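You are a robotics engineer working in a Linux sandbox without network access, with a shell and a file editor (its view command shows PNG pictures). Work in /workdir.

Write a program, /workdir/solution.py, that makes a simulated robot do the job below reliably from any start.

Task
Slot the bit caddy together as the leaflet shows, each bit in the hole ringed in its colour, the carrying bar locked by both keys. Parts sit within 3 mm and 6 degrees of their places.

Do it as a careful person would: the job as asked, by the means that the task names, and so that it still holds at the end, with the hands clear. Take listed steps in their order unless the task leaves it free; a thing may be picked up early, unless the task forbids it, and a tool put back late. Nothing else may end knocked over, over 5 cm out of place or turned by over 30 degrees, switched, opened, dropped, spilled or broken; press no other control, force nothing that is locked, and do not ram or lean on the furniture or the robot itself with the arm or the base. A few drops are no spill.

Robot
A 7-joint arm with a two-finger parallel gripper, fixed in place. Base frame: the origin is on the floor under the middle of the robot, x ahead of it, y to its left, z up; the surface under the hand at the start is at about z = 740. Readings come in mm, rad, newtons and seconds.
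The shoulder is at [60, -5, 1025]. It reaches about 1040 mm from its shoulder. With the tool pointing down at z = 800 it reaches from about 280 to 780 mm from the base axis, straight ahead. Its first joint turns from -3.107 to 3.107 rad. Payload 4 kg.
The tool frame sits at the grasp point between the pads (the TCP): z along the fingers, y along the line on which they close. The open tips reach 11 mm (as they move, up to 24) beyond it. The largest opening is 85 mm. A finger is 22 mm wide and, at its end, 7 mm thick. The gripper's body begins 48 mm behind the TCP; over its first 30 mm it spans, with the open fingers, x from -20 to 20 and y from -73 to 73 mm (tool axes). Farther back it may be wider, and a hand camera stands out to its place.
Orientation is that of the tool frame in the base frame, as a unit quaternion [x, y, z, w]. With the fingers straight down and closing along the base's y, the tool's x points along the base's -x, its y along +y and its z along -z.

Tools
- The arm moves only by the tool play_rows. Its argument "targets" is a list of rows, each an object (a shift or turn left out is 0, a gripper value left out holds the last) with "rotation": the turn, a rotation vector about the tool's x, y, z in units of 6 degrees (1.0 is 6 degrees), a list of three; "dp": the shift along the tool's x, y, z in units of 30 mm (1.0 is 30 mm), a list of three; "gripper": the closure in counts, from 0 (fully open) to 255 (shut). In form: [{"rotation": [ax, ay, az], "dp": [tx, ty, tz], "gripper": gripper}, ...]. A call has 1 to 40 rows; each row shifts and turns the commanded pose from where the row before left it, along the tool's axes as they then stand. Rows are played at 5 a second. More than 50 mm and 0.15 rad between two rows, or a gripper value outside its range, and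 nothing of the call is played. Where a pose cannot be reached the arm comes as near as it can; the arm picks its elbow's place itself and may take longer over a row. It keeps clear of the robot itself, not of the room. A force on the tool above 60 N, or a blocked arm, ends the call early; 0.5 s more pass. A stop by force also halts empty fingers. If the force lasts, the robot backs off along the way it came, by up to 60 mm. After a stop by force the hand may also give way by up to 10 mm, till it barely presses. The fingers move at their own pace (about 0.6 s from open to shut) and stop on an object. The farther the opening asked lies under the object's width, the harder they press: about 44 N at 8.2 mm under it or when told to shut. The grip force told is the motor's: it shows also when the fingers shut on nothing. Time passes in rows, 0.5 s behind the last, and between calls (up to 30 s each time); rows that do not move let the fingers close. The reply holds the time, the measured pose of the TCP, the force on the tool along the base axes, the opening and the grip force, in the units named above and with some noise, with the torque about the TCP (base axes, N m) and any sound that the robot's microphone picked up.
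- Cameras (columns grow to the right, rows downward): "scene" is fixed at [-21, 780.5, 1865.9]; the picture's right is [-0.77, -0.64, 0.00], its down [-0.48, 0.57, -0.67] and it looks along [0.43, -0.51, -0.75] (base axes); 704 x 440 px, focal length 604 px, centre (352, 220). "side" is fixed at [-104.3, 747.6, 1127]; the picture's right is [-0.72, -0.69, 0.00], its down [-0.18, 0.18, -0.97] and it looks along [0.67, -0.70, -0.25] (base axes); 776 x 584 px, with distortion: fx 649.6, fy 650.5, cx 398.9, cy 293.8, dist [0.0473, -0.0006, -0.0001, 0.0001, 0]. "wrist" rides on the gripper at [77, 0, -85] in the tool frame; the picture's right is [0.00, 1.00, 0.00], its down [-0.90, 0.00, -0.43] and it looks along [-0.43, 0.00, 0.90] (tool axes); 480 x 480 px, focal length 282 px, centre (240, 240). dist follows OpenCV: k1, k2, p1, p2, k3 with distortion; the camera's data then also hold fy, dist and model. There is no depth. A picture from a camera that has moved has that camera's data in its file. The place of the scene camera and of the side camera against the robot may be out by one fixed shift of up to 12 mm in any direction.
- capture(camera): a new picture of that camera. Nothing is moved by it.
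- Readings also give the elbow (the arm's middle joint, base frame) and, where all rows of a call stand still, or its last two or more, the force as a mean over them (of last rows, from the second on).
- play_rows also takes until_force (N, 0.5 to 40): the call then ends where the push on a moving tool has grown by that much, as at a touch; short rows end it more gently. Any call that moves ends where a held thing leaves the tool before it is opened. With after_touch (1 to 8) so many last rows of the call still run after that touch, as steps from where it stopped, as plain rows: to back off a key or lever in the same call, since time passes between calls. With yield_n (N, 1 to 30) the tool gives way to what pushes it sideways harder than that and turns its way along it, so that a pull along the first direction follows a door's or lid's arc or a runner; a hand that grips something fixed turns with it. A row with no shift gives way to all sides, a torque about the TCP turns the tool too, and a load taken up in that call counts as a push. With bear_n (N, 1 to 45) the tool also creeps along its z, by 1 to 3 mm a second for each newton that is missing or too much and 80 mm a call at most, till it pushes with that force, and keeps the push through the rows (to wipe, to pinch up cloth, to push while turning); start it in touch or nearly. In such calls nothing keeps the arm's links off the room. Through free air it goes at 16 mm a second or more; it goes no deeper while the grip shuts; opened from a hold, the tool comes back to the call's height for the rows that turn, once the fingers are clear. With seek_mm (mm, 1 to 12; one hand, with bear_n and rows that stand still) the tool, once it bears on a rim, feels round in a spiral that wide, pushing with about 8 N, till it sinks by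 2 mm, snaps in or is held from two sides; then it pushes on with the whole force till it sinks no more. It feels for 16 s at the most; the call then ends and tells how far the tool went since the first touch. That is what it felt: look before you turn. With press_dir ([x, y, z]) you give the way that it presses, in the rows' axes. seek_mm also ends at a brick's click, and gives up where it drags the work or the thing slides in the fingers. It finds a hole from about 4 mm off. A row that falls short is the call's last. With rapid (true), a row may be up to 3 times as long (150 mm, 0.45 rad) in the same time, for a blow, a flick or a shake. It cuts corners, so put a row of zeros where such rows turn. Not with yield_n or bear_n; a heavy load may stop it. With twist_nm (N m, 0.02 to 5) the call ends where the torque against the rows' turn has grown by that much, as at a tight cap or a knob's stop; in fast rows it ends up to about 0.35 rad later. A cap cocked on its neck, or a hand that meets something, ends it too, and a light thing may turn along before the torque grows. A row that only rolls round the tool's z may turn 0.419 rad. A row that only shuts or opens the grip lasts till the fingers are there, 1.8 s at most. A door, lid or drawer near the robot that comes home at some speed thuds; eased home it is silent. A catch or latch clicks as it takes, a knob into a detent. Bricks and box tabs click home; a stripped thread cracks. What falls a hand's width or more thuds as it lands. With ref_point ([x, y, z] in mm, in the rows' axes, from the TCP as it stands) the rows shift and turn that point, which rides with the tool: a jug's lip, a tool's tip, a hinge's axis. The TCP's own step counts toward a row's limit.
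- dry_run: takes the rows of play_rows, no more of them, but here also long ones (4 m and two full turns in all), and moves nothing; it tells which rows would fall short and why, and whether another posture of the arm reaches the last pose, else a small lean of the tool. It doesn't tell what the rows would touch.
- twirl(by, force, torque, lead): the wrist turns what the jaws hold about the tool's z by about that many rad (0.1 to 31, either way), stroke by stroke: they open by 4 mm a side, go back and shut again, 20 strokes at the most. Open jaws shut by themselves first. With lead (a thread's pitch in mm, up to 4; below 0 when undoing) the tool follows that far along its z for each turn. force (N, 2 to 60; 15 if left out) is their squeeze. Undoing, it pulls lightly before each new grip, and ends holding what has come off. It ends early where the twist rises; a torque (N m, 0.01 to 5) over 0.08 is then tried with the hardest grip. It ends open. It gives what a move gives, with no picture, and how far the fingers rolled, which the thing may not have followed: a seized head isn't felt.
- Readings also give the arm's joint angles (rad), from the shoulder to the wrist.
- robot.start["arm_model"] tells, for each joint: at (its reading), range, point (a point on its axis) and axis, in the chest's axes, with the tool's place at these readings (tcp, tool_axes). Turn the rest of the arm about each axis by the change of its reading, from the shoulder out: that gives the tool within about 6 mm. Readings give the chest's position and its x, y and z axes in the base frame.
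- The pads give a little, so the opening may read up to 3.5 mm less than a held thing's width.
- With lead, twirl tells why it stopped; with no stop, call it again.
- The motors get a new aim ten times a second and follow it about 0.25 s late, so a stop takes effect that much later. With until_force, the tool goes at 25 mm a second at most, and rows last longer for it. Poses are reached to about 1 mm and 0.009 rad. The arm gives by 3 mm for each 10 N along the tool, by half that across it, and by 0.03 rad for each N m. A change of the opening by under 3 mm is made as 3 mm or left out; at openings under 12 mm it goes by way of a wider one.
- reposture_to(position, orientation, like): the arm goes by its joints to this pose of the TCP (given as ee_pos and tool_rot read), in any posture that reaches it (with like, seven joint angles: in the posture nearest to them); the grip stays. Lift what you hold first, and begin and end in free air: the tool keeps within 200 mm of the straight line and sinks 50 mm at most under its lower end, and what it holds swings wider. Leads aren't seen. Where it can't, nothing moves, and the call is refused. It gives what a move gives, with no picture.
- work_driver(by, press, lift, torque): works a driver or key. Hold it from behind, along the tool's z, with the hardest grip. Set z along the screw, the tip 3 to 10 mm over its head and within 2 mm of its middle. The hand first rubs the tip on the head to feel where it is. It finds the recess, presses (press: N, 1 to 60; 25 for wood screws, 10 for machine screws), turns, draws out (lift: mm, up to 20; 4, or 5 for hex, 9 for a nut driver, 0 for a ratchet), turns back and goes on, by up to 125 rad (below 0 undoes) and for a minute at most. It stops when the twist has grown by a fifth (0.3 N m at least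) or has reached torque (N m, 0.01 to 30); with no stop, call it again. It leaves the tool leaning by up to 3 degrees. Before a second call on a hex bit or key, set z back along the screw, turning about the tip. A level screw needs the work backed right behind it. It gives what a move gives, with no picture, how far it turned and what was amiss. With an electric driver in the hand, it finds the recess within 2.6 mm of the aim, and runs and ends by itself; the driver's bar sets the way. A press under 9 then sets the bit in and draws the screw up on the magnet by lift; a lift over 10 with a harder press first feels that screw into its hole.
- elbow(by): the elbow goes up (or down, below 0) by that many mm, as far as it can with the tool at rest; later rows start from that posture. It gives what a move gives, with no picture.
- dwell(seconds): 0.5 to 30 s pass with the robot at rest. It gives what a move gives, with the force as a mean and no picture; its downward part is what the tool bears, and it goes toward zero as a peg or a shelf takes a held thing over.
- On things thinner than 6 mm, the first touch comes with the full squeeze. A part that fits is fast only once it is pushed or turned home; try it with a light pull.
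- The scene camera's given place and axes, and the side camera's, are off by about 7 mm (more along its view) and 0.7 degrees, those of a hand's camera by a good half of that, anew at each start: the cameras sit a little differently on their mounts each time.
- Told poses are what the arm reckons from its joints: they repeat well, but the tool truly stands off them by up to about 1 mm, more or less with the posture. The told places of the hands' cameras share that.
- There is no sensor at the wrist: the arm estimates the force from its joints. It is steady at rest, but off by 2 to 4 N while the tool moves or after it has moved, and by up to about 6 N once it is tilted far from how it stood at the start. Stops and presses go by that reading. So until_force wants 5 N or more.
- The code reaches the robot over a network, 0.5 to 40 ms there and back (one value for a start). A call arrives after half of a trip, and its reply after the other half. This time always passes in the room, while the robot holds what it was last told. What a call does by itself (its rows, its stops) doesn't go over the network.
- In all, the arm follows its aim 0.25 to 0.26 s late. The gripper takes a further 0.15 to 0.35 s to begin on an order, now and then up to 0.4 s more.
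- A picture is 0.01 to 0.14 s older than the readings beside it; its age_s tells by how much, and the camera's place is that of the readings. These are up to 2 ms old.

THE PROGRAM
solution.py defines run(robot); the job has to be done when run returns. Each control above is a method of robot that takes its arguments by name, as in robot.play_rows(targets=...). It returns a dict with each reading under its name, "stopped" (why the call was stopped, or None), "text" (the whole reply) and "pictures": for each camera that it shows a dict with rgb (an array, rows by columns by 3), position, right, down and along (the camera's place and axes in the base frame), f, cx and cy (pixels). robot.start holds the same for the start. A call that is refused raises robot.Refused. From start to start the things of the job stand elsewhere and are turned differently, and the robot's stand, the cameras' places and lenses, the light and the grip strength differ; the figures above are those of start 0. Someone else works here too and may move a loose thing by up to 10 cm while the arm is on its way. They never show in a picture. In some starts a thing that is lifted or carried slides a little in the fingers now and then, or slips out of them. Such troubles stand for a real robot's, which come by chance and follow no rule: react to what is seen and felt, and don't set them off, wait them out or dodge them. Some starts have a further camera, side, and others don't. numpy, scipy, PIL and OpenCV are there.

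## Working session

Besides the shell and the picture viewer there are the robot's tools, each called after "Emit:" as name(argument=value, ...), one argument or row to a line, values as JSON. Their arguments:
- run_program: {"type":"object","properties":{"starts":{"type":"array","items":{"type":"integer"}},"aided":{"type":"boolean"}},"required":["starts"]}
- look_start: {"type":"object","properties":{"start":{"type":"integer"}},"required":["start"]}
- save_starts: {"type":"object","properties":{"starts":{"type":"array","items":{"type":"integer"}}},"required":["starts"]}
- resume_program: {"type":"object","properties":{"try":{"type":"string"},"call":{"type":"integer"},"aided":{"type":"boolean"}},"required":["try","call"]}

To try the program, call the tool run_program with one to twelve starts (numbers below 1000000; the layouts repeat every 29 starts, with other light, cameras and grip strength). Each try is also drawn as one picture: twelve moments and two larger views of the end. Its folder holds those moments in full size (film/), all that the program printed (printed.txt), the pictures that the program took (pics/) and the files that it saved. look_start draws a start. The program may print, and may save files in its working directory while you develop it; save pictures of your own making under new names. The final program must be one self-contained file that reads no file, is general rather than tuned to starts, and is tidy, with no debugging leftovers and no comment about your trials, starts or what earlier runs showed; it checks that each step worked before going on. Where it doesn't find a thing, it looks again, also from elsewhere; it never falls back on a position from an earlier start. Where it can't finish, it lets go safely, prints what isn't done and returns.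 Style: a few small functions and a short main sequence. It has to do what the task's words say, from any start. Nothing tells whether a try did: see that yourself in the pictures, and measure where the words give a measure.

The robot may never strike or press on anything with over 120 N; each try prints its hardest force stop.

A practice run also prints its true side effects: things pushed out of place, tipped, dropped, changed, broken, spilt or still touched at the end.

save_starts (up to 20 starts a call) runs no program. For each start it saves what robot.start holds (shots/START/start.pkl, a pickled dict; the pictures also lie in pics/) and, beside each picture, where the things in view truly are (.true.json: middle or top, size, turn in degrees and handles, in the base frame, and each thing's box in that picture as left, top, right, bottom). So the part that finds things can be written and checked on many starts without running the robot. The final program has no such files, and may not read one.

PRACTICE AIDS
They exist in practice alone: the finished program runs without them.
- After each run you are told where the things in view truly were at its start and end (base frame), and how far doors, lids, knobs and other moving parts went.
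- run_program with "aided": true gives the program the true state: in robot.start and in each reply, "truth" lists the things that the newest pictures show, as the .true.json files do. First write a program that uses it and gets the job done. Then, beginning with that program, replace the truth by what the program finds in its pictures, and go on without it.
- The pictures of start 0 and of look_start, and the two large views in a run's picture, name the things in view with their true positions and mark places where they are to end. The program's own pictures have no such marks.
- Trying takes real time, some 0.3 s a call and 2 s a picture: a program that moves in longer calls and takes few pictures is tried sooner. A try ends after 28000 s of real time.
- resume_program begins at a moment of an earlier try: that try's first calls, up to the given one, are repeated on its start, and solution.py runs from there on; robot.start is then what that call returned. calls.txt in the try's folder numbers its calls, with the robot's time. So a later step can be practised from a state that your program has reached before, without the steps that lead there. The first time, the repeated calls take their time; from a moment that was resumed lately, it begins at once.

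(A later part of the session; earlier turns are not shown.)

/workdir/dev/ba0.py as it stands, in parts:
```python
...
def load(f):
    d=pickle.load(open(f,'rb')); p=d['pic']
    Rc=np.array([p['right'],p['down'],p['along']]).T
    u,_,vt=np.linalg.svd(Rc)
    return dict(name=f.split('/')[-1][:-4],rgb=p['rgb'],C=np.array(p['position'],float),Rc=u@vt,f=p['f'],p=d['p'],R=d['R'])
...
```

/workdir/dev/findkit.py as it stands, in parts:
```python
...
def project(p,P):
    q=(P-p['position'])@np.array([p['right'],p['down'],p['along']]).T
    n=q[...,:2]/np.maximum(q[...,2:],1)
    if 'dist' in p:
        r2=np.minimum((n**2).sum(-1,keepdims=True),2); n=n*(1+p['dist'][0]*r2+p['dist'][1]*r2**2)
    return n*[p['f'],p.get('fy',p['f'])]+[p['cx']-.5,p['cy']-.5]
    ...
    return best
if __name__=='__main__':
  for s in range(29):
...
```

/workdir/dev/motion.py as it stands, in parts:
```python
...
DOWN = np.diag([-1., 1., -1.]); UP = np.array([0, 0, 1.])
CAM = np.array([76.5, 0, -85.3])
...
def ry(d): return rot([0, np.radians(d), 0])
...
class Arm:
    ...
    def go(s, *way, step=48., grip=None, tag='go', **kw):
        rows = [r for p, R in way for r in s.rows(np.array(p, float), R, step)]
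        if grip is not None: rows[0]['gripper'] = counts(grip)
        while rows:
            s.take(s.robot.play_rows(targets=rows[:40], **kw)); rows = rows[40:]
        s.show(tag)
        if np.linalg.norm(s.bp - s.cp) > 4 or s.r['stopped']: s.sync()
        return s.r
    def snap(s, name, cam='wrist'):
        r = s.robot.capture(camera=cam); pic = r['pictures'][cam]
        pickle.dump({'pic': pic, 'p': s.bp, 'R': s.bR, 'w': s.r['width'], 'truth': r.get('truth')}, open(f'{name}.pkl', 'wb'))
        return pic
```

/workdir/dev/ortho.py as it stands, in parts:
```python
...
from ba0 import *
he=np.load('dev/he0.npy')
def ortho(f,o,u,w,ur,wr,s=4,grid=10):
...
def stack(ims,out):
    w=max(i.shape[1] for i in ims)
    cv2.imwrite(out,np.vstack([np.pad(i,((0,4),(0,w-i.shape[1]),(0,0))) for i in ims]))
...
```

```bash
cd /workdir
python3 - <<'E'
import sys; sys.path.insert(0,'dev')
import pickle,cv2,numpy as np,truth
from findkit import project
ims=[]
for s in [1,2,3,7,10,12,13,15,17,19,21,23]:
    d=pickle.load(open(f'runs/008_start{s}/over.pkl','rb'))
    im=cv2.resize(d['pic']['rgb'][70:330,70:410,::-1],None,fx=1.5,fy=1.5,interpolation=cv2.INTER_CUBIC).copy()
    cv2.putText(im,str(s),(4,20),0,.7,(255,0,255),2); ims.append(im)
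cv2.imwrite('pics/a.png',np.vstack([np.hstack(ims[i:i+3]) for i in range(0,12,3)]))
E
```

```text
(no output)
```

View /workdir/pics/a.png

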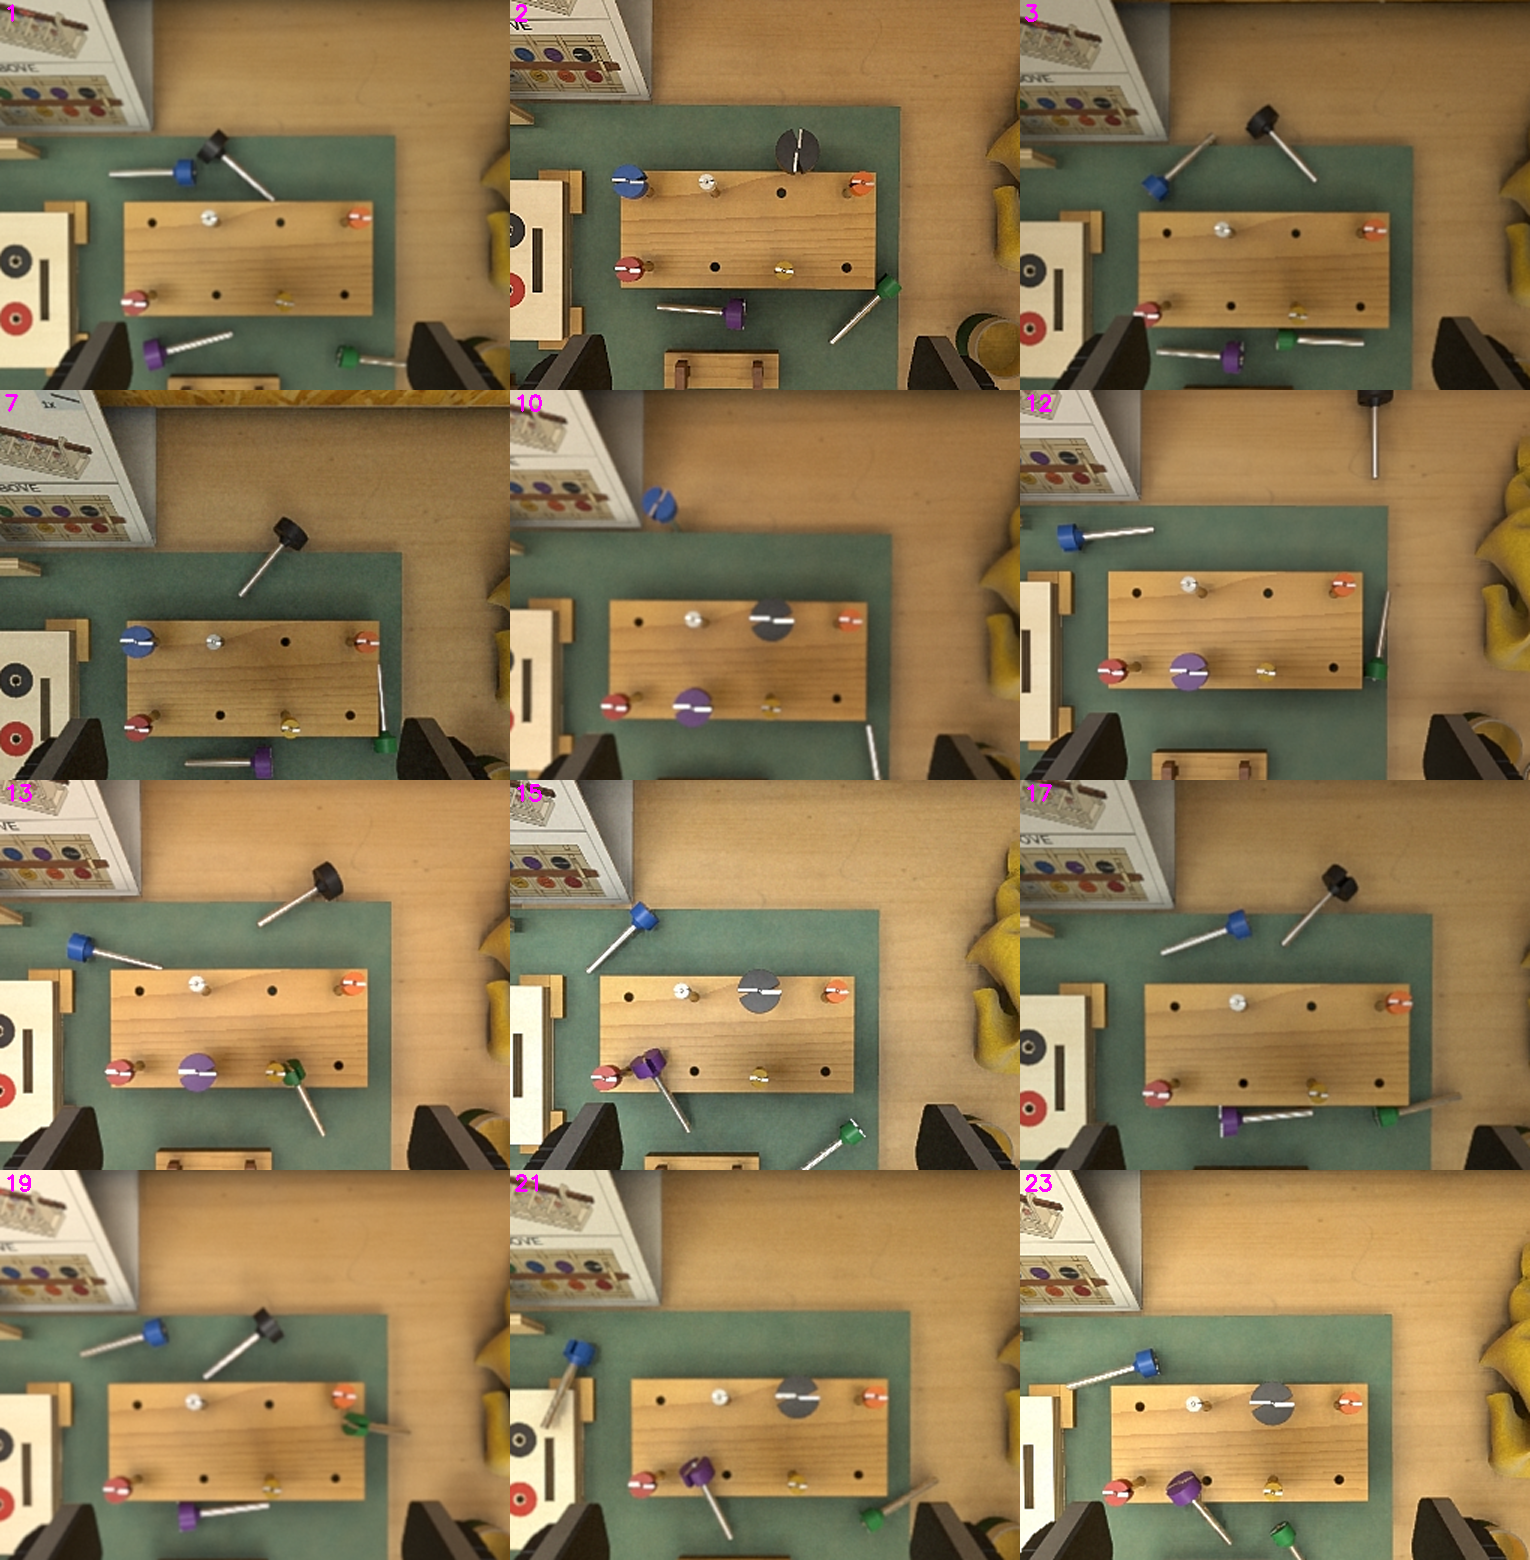

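```bash
mkdir -p /workdir/src; cd /workdir
cat > dev/vis0.py <<'E'
import sys; sys.path.insert(0,'dev')
import numpy as np,cv2,pickle,time,truth
from scipy.ndimage import map_coordinates
from scipy.optimize import least_squares
from scipy.spatial.transform import Rotation as Rot
np.set_printoptions(suppress=True, linewidth=200)
def rot(v): return Rot.from_rotvec(v).as_matrix()
def rz(d): return rot([0, 0, np.radians(d)])
RINGS={'black':(28,-84),'purple':(28,-28),'blue':(28,28),'green':(28,84),'red':(-28,-84),'orange':(-28,-28),'yellow':(-28,28),'white':(-28,84)}
class View:
    def __init__(s,pic):
        s.rgb=pic['rgb']; s.im=s.rgb.astype(np.float32); s.f=pic['f']
        u,_,vt=np.linalg.svd(np.array([pic['right'],pic['down'],pic['along']]).T); s.R0=u@vt; s.C0=np.array(pic['position'],float)
    def place(s,he,o,K):
        s.R=K.T@s.R0@rot(he[3:6]); s.C=K.T@(s.C0+s.R0@he[:3]-o); return s
    def px(s,P):
        q=(P-s.C)@s.R; return q[...,:2]/np.maximum(q[...,2:],1)*s.f+239.5
    def at(s,uv):
        return np.stack([map_coordinates(s.im[...,c],[uv[...,1],uv[...,0]],order=1,mode='nearest') for c in range(3)],-1)
    def edges(s,P,T,W):
        a=s.px(P); t=s.px(P+T*.1)-a; n=np.c_[t[:,1],-t[:,0]]/np.linalg.norm(t,axis=1)[:,None]
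        k=np.arange(-W-1,W+1.01,.25); pr=s.at(a[:,None]+k[None,:,None]*n[:,None])
        g=np.linalg.norm(pr[:,4:]-pr[:,:-4],axis=-1); j=g.argmax(1)
        w=np.clip(g-0.5*g.max(1,keepdims=True),0,None)*(abs(np.arange(g.shape[1])-j[:,None])<7)
        off=(w*k[2:-2]).sum(1)/(w.sum(1)+1e-9)
        ok=(g.max(1)>10)&(abs(a-239.5).max(1)<232)
        return a+off[:,None]*n,n,ok
def circle(c,r,n=32):
    a=np.linspace(0,2*np.pi,n,endpoint=False)
    return np.array(c)+r*np.c_[np.cos(a),np.sin(a),0*a],np.c_[-np.sin(a),np.cos(a),0*a]
def outline(pts,step=5):
    P=[];T=[];pts=np.array(pts,float)
    for a,b in zip(pts,np.roll(pts,-1,0)):
        L=np.linalg.norm(b-a); n=max(1,int(L/step))
        P.append(a+(b-a)*((np.arange(n)+.5)/n)[:,None]); T.append(np.tile((b-a)/L,(n,1)))
    return np.vstack(P),np.vstack(T)
def rect(u,v,a,b,z=0): return [(u-a,v-b,z),(u+a,v-b,z),(u+a,v+b,z),(u-a,v+b,z)]
def plate_model(r=16.8):
    M=[circle((*c,0),r) for k,c in RINGS.items() if k!='white']+[outline(rect(0,0,4.75,30.25)),outline(rect(0,112,30.25,4.75)),outline(rect(0,-112,30.25,4.75)),outline(rect(0,0,75,135),10)]
    return np.vstack([m[0] for m in M]),np.vstack([m[1] for m in M])
def calibrate(V,o,yaw,zsig=1e3,Ws=(7,4,2,2)):
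    P,T=plate_model(); x=np.zeros(11+6*len(V))
    def setup(x):
        for i,v in enumerate(V):
            v.place(x[:6],o+x[6:9],rz(yaw+x[9])); d=x[11+6*i:17+6*i]; v.C=v.C+d[:3]; v.R=rot(d[3:])@v.R
    sig=np.r_[[5]*3,[.01]*3,1e3,1e3,zsig,1e3,1,np.tile([.4]*3+[.0008]*3,len(V))]
    for W in Ws:
        setup(x); E=[v.edges(P,T,W) for v in V]
        def res(x):
            setup(x); r=np.concatenate([((v.px(P[ok])-m[ok])*n[ok]).sum(1)-x[10] for v,(m,n,ok) in zip(V,E)])
            return np.r_[np.sign(r)*np.sqrt(np.log1p((r/(.15*W))**2)),x/sig]
        x=least_squares(res,x,x_scale=sig.clip(0,1),max_nfev=15).x
    setup(x)
    r=np.concatenate([((v.px(P[ok])-m[ok])*n[ok]).sum(1)-x[10] for v,(m,n,ok) in zip(V,E)])
    return x,np.median(abs(r))
if __name__=='__main__':
  for s in [1,2,3,7,10,12,13,15,17,19,21,23]:
    V=[View(pickle.load(open(f'runs/008_start{s}/c{i}.pkl','rb'))['pic']) for i in range(3)]
    o,yaw=truth.kit(s); t=time.time()
    x,m=calibrate(V,o,yaw)
    print(s,'he',x[:3].round(1),np.degrees(x[3:6]).round(2),'plate',x[6:11].round(2),round(m,2),'kin',abs(x[11:].reshape(-1,6)).max(0)[:3].round(2),round(time.time()-t,1))
    x,m=calibrate(V,o,yaw,.01)
    print('   ',x[:3].round(1),np.degrees(x[3:6]).round(2),'plate',x[6:11].round(2))
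    pickle.dump(x[:6],open(f'runs/008_start{s}/he.pkl','wb'))
  V=[View(pickle.load(open(f'runs/005_start0/{n}.pkl','rb'))['pic']) for n in ('plate0','plate1','plate2','plate3','bar0','rail0','rail1')]+[View(pickle.load(open(f'runs/007_start0/{n}.pkl','rb'))['pic']) for n in ('g_pre','g_done')]
  x,m=calibrate(V,*truth.kit(0),.01); print(x[:11].round(4),m); np.save('dev/he0.npy',np.r_[x[:6],0,0])
E
python3 dev/vis0.py
```

```text
1 he [ -4.9  -0.3 -11.2] [-0.21 -0.   -0.42] plate [ 1.01  0.92  1.65  0.54 -0.21] 0.11 kin [0.13 0.16 0.73] 0.3
    [-4.9 -0.8 -9.7] [-0.21 -0.   -0.41] plate [ 1.17  0.92  0.    0.54 -0.21]
2 he [ 1.  -1.3  0.4] [-0.07  0.08 -0.24] plate [ 0.73  0.16  0.62 -0.01  0.04] 0.13 kin [0.04 0.03 0.29] 0.2
    [ 1.  -1.5  1. ] [-0.07  0.08 -0.24] plate [ 0.79  0.16  0.   -0.01  0.04]
3 he [-3.4  4.2 -7. ] [ 0.32 -0.51 -0.24] plate [-0.87 -0.76  2.04  0.05 -0.17] 0.09 kin [0.15 0.16 0.48] 0.2
    [-3.2  3.5 -5.1] [ 0.32 -0.51 -0.23] plate [-0.53 -0.63  0.    0.04 -0.17]
7 he [ 0.8 -0.7 -2.6] [-0.25  0.02 -0.04] plate [ 0.24  0.31  1.04  0.22 -0.04] 0.1 kin [0.02 0.04 0.2 ] 0.2
    [ 0.8 -1.  -1.6] [-0.25  0.02 -0.04] plate [ 0.31  0.24  0.    0.22 -0.04]
10 he [-2.3 -3.2  2.8] [-0.13 -0.2   0.16] plate [ 1.   -0.31  2.12 -0.39 -0.26] 0.13 kin [0.1  0.01 0.17] 0.2
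    [-2.3 -3.9  4.7] [-0.13 -0.2   0.16] plate [ 1.2  -0.33  0.   -0.38 -0.26]
12 he [0.6 0.8 1.4] [-0.16 -0.39  0.32] plate [-0.46  0.19 -0.2  -0.41 -0.06] 0.1 kin [0.07 0.12 0.26] 0.2
    [0.6 0.9 1.2] [-0.16 -0.39  0.32] plate [-0.47  0.2  -0.   -0.41 -0.06]
13 he [-0.4  2.   3.4] [0.07 0.11 0.12] plate [ 0.37  0.97  1.36  0.2  -0.06] 0.11 kin [0.03 0.06 0.11] 0.2
    [-0.4  1.5  4.7] [0.07 0.11 0.12] plate [ 0.5   0.97  0.    0.2  -0.06]
15 he [-2.4  1.7 -1.2] [ 0.13  0.4  -0.36] plate [-0.51 -0.44  0.93 -0.04  0.  ] 0.12 kin [0.02 0.02 0.09] 0.2
    [-2.4  1.4 -0.4] [ 0.13  0.41 -0.36] plate [-0.42 -0.44  0.   -0.04  0.  ]
17 he [-5.6 -1.3 13.3] [-0.47  0.15  0.08] plate [ 0.25  0.55  3.01 -0.09 -0.14] 0.1 kin [0.19 0.16 0.18] 0.2
    [-5.6 -2.3 16.1] [-0.48  0.15  0.08] plate [ 0.45  0.75  0.   -0.09 -0.14]
19 he [ 0.7 -1.2  1.8] [-0.24  0.2   0.23] plate [ 0.18  0.8   1.15  0.24 -0.29] 0.12 kin [0.07 0.07 0.16] 0.2
    [ 0.7 -1.5  2.8] [-0.24  0.2   0.23] plate [ 0.29  0.81  0.    0.24 -0.29]
21 he [ 1.6 -1.1  0.7] [-0.45  0.02 -0.04] plate [ 0.37 -0.69  2.39  0.15 -0.22] 0.11 kin [0.08 0.12 0.03] 0.2
    [ 1.6 -1.9  2.9] [-0.45  0.02 -0.03] plate [ 0.59 -0.69  0.    0.14 -0.22]
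23 he [ 3.6 -0.1  1.2] [-0.34  0.13  0.59] plate [ 1.52  1.73  2.3  -0.01 -0.01] 0.12 kin [0.07 0.08 0.13] 0.2
    [ 3.6 -0.9  3.3] [-0.35  0.13  0.6 ] plate [ 1.73  1.73  0.   -0.02 -0.01]
[-0.0868 -3.1571 -1.7591 -0.0042 -0.0006  0.0029  1.0816  0.1025  0.0005  0.0985 -0.0473] 0.1096769163492444
```

```bash
cd /workdir
python3 - <<'E'
import sys; sys.path.insert(0,'dev')
from ortho import *
D='runs/005_start0/'
O=(550,35,776)
def o(n,z,ur,wr,s): return ortho(D+n+'.pkl',(550,35,776+z),(0,-1,0),(1,0,0),ur,wr,s)
def hs(l):
    h=max(i.shape[0] for i in l); return np.hstack([np.pad(i,((0,h-i.shape[0]),(0,4),(0,0))) for i in l])
stack([hs([o('bar1',4,(-160,-60),(-150,-100),6),o('bar2',4,(60,160),(-150,-100),6)]),
 hs([ortho(D+'bar3.pkl',(550,35-145,776),(1,0,0),(0,0,1),(-160,-90),(-35,25),6),ortho(D+'key2.pkl',(550,35-335,776),(1,0,0),(0,0,1),(-140,-70),(-35,35),6),ortho(D+'key1.pkl',(550-118,35,776),(0,-1,0),(0,0,1),(235,345),(-35,35),5)]),
 hs([o('key0',20,(235,345),(-135,-75),6),ortho(D+'block1.pkl',(545,35,776),(0,-1,0),(0,0,1),(195,365),(-25,75),4)]),
 o('block0',-4,(180,460),(-35,95),4)],'pics/a.png')
E
```

```text
(no output)
```

View /workdir/pics/a.png

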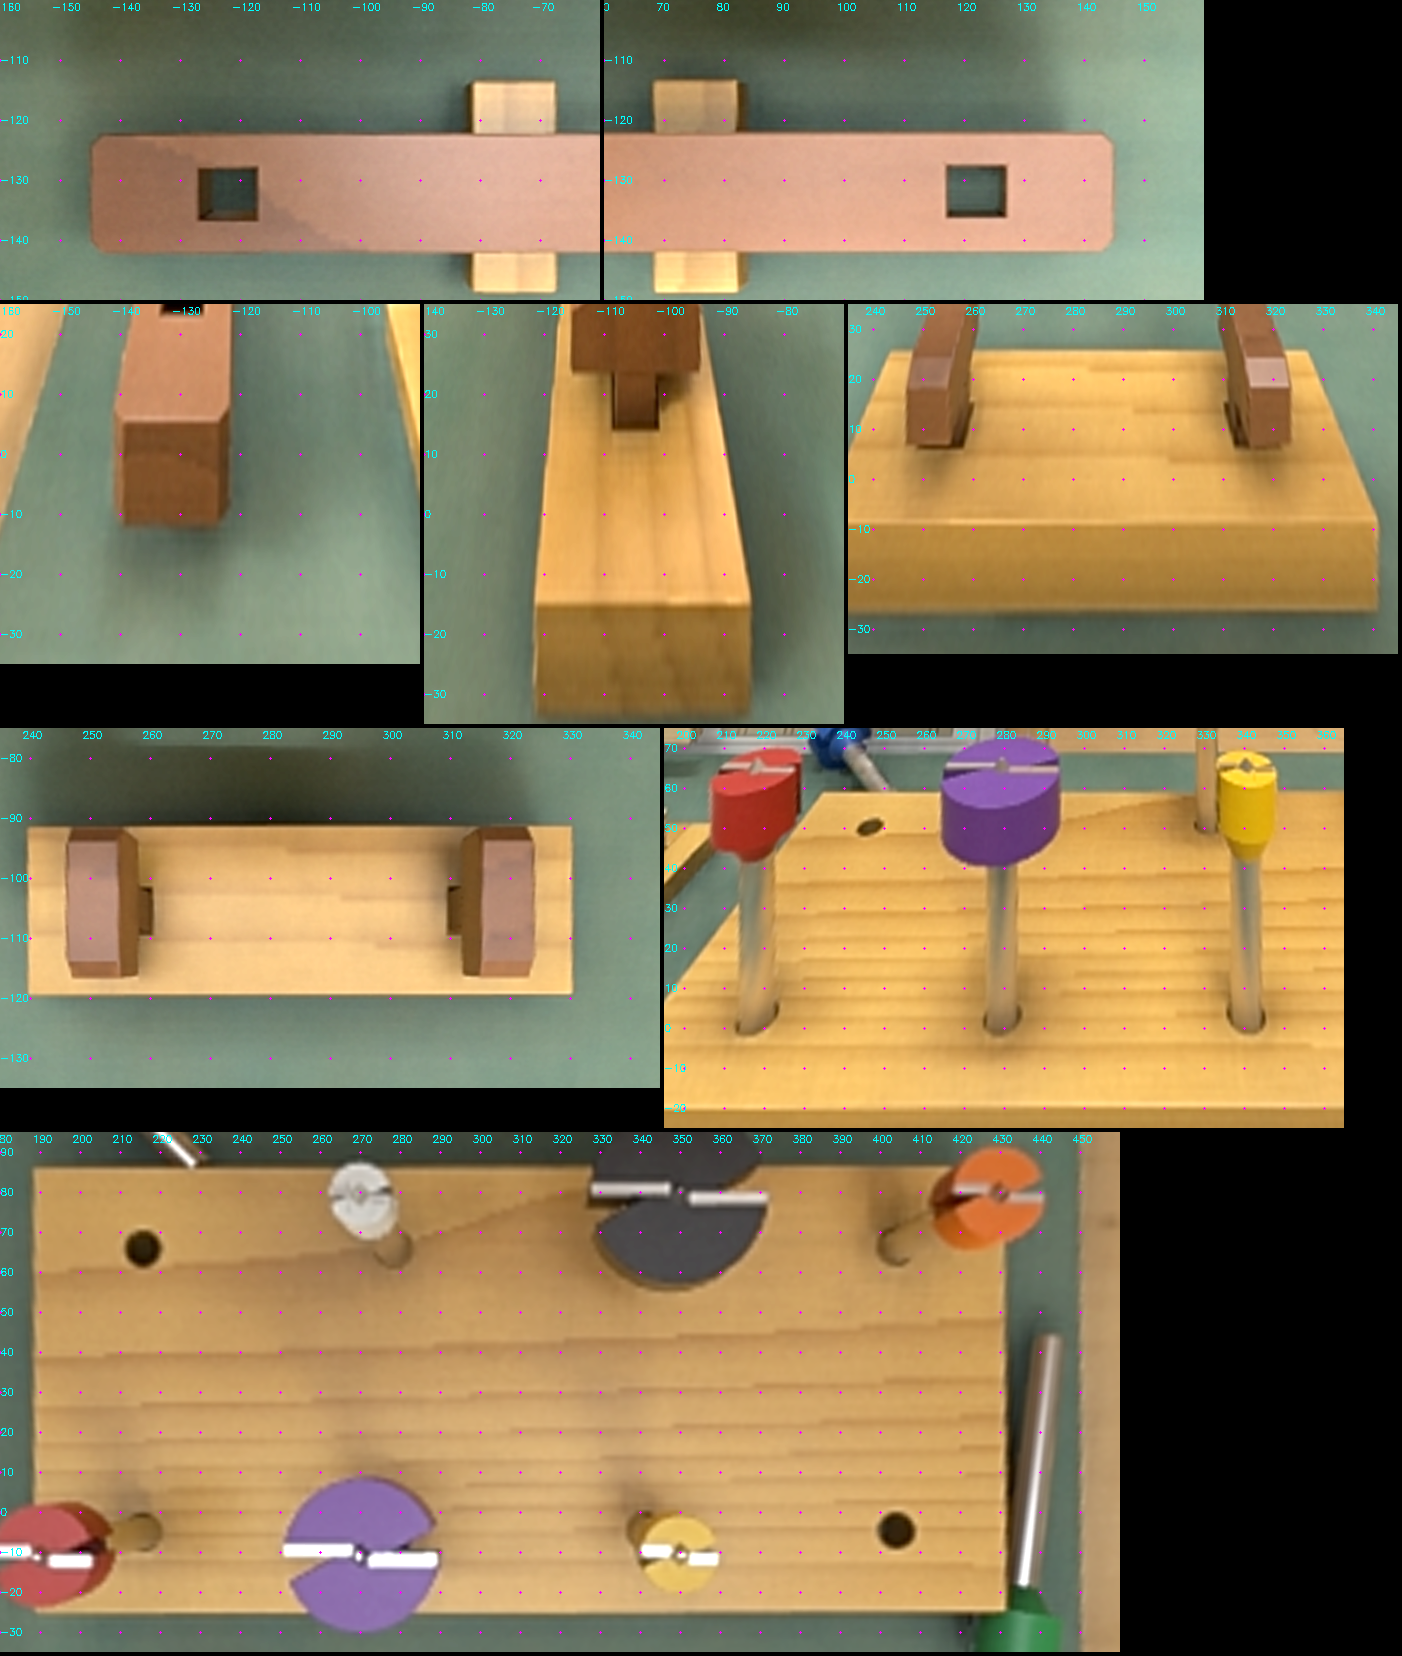

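```bash
cd /workdir
cat dev/motion.py > solution.py; cat >> solution.py <<'E'
CAMZ = np.array([-.431, 0, .902])
def view(tgt, dist, yaw, lean, up=0.25):
    R = rz(yaw) @ ry(lean) @ DOWN
    d = CAMZ - up * np.array([-.902, 0, -.431]); d /= np.linalg.norm(d)
    return np.array(tgt, float) - R @ (CAM + d * dist), R
def run(robot):
    a = Arm(robot); a.o = np.array([550, 35, 776.])
    def via(pr, name, h=170):
        p, R = pr
        a.go(([a.p[0], a.p[1], max(h, a.p[2])], a.R), ([p[0], p[1], max(h, p[2])], R), (p, R)); a.snap(name)
    via(view((-105, -315, 10), 170, 90, -35), 'keyside')
    via(view((-132, -145, -5), 170, 90, -35), 'barend')
    via(view((100, -190, -10), 200, 180, 25, 0.1), 'blue')
    via(view((2, -443, -10), 170, 180, 25, 0.1), 'green')
    R = rz(90) @ DOWN
    a.go(([0, -400, 170], a.R), ([-105, -255, 120], R), ([-105, -255, 30], R), grip=40); a.snap('key_open')
    a.go(([-105, -255, 30], R), grip=0); a.go(([-105, -255, 30], R)); a.snap('key_shut')
    a.go(([-105, -255, 60], R), step=6); a.snap('key_up')
    a.go(([-105, -255, 250], R), ([-330, 350, 330], rz(135) @ DOWN)); a.snap('key_side', 'side')
    a.go(([-330, 350, 330], rz(225) @ DOWN)); a.snap('key_side2', 'side')
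    via(view((-55, 370, 96), 150, 90, -45), 'window', 260)
E
```

```text
(no output)
```

Emit:
run_program(
  starts=[0],
)

```text
start 0: the program ran to its end; ended at 34 s after 21 calls; force stops 0; side effects: caddy key0 is still touched; picture: runs/009_start0/film.png
truly, at the start (base frame, mm): gable end middle [495.0, 460.0, 826.0], turned 0.0 degrees; long side rail middle [620.0, 345.0, 772.0], turned -90.0 degrees; gable end middle [495.0, 405.0, 826.0], turned 0.0 degrees; long side rail middle [680.0, 345.0, 772.0], turned -90.0 degrees; tenoned rail middle [683.0, 35.0, 782.0], turned -90.0 degrees; cross divider middle [495.0, 350.0, 772.0], turned 0.0 degrees; cross divider middle [495.0, 297.0, 772.0], turned 0.0 degrees; cross divider middle [495.0, 244.0, 772.0], turned 0.0 degrees; white boring bit middle [615.0, -244.0, 795.0], turned -90.0 degrees; yellow boring bit middle [545.0, -306.0, 795.0], turned -90.0 degrees; orange boring bit middle [615.0, -368.0, 795.0], turned -90.0 degrees; red boring bit middle [545.0, -182.0, 795.0], turned -90.0 degrees; green boring bit middle [552.0, -408.0, 760.0], turned -100.0 degrees; blue boring bit middle [670.0, -160.0, 761.0], turned 137.0 degrees; purple boring bit middle [545.0, -244.0, 795.0], turned -90.0 degrees; black boring bit middle [615.0, -306.0, 795.0], turned -90.0 degrees
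truly, at the end (base frame, mm): gable end middle [495.0, 460.0, 826.0], turned 0.0 degrees; long side rail middle [620.0, 345.0, 772.0], turned -90.0 degrees; gable end middle [495.0, 405.0, 826.0], turned 0.0 degrees; long side rail middle [680.0, 345.0, 772.0], turned -90.0 degrees; tenoned rail middle [683.0, 35.0, 782.0], turned -90.0 degrees; cross divider middle [495.0, 350.0, 772.0], turned 0.0 degrees; cross divider middle [495.0, 297.0, 772.0], turned 0.0 degrees; cross divider middle [495.0, 244.0, 772.0], turned 0.0 degrees; white boring bit middle [615.0, -244.0, 795.0], turned -90.0 degrees; yellow boring bit middle [545.0, -306.0, 795.0], turned -90.0 degrees; orange boring bit middle [615.0, -368.0, 795.0], turned -90.0 degrees; red boring bit middle [545.0, -182.0, 795.0], turned -90.0 degrees; green boring bit middle [552.0, -408.0, 760.0], turned -100.0 degrees; blue boring bit middle [670.0, -160.0, 761.0], turned 137.0 degrees; purple boring bit middle [545.0, -244.0, 795.0], turned -90.0 degrees; black boring bit middle [615.0, -306.0, 795.0], turned -90.0 degrees
```

```bash
cd /workdir; cut -c1-150 runs/009*/log.txt; python3 - <<'E'
import sys; sys.path.insert(0,'dev')
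from ortho import *
from findkit import project
D='runs/009_start0/'
def hs(l):
    h=max(i.shape[0] for i in l); return np.hstack([np.pad(i,((0,h-i.shape[0]),(0,4),(0,0))) for i in l])
def side(n,ax):
    d=pickle.load(open(D+n+'.pkl','rb')); s=2.2
    a=np.arange(-110,130,1/s); b=np.arange(-200,70,1/s)
    P=d['p']+a[None,:,None]*d['R'][:,ax]+b[:,None,None]*d['R'][:,2]
    uv=project(d['pic'],P).astype(np.float32); im=cv2.remap(d['pic']['rgb'],uv[...,0],uv[...,1],cv2.INTER_CUBIC)[:,:,::-1]
    im=(255*(im/255.)**.55).astype(np.uint8).copy()
    for x in range(-100,130,20):
        for y in range(-200,70,20):
            X,Y=int((x+110)*s),int((y+200)*s); cv2.circle(im,(X,Y),1,(255,0,255),-1)
            cv2.putText(im,str(y),(0,Y+3),0,.33,(255,255,0),1)
        cv2.putText(im,str(x),(X-8,10),0,.33,(255,255,0),1)
    return im
stack([hs([ortho(D+'keyside.pkl',(550,35-319.5,776),(1,0,0),(0,0,1),(-130,-80),(-15,35),8),ortho(D+'barend.pkl',(550,35-145,776),(1,0,0),(0,0,1),(-155,-110),(-28,15),8),ortho(D+'window.pkl',(495,400.5,752),(1,0,0),(0,0,1),(-30,30),(100,155),8)]),
 hs([ortho(D+'blue.pkl',(670,-160,761),(np.cos(np.radians(47))*.992,np.sin(np.radians(47))*.992,.12),(-np.sin(np.radians(47)),np.cos(np.radians(47)),0),(-55,55),(-22,22),7),cv2.resize(load(D+'key_up.pkl')['rgb'][200:400,160:320,::-1],None,fx=2,fy=2,interpolation=cv2.INTER_CUBIC)]),
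 hs([side('key_side',1),side('key_side2',0)])],'pics/a.png')
E
```

```text
3.8 go [-105.3 -326.6  101.1] err [-0.3  0.1  0.1] [ 0.4 -0.   0.1] F [1.0, -1.3, -0.4] w 85.1 q [-0.8  0.9  0.2  1.2 -0.5  1.6 -0.5] 
5.9 go [-131.9 -156.3   85.4] err [ 0.1  0.4 -0.6] [0.5 0.1 0.1] F [-0.9, -1.4, -0.2] w 85.1 q [-0.6  0.7  0.1  1.8 -0.6  1.2 -0.5] 
10.0 go [  48.3 -189.5   79.7] err [-0.4  0.5  0.2] [0.1 0.  0.1] F [0.0, -2.0, -1.8] w 85.1 q [-0.5  0.6 -0.2  1.8 -0.2  0.3  0.5] 
12.8 go [ -47.  -442.9   49.4] err [-0.4  0.1 -0.3] [0.1 0.  0.1] F [1.2, -0.7, -0.4] w 85.1 q [-1.1  0.8 -0.3  1.6 -0.3  0.5  1.2] 
16.9 go [-105.6 -254.6   29.7] err [-0.6  0.4 -0.3] [ 0.1  0.2 -0.2] F [2.3, -0.7, -0.8] w 39.5 q [-0.3  0.6  0.3  1.9 -0.3  0.7 -0.8] 
18.1 go [-105.3 -254.5   29.6] err [-0.3  0.5 -0.4] [ 0.2 -0.  -0.2] F [3.7, 0.5, -0.6] w 26.0 q [-0.3  0.6  0.3  1.9 -0.3  0.7 -0.8] 
18.8 go [-105.4 -254.5   29.6] err [-0.4  0.5 -0.4] [ 0.2 -0.  -0.2] F [4.1, 0.6, -0.7] w 26.0 q [-0.3  0.6  0.3  1.9 -0.3  0.7 -0.8] 
20.4 go [-104.9 -254.6   60.2] err [0.1 0.4 0.2] [ 0.   0.2 -0.1] F [2.3, -0.8, -1.0] w 26.0 q [-0.3  0.6  0.3  1.8 -0.3  0.8 -0.8] 
25.2 go [-329.1  349.1  331.3] err [ 0.9 -0.9  1.3] [ 0.2  0.3 -0.2] F [2.0, -1.2, -1.0] w 26.0 q [ 0.8  0.3 -0.4  1.4  0.1  1.5 -2.1] 
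28.2 go [-328.9  349.8  330.6] err [ 1.1 -0.2  0.6] [ 0.2  0.2 -0.3] F [1.5, -1.6, -0.1] w 26.0 q [ 0.7  0.3 -0.7  1.4  0.2  1.5 -0.6] 
33.9 go [-55.2 359.8 173.2] err [-0.2  0.5  0.6] [ 0.  -0.   0.3] F [-0.7, -1.9, -2.1] w 26.0 q [ 0.1  0.6 -0.5  1.7 -0.8  0.7 -1.4] 
```

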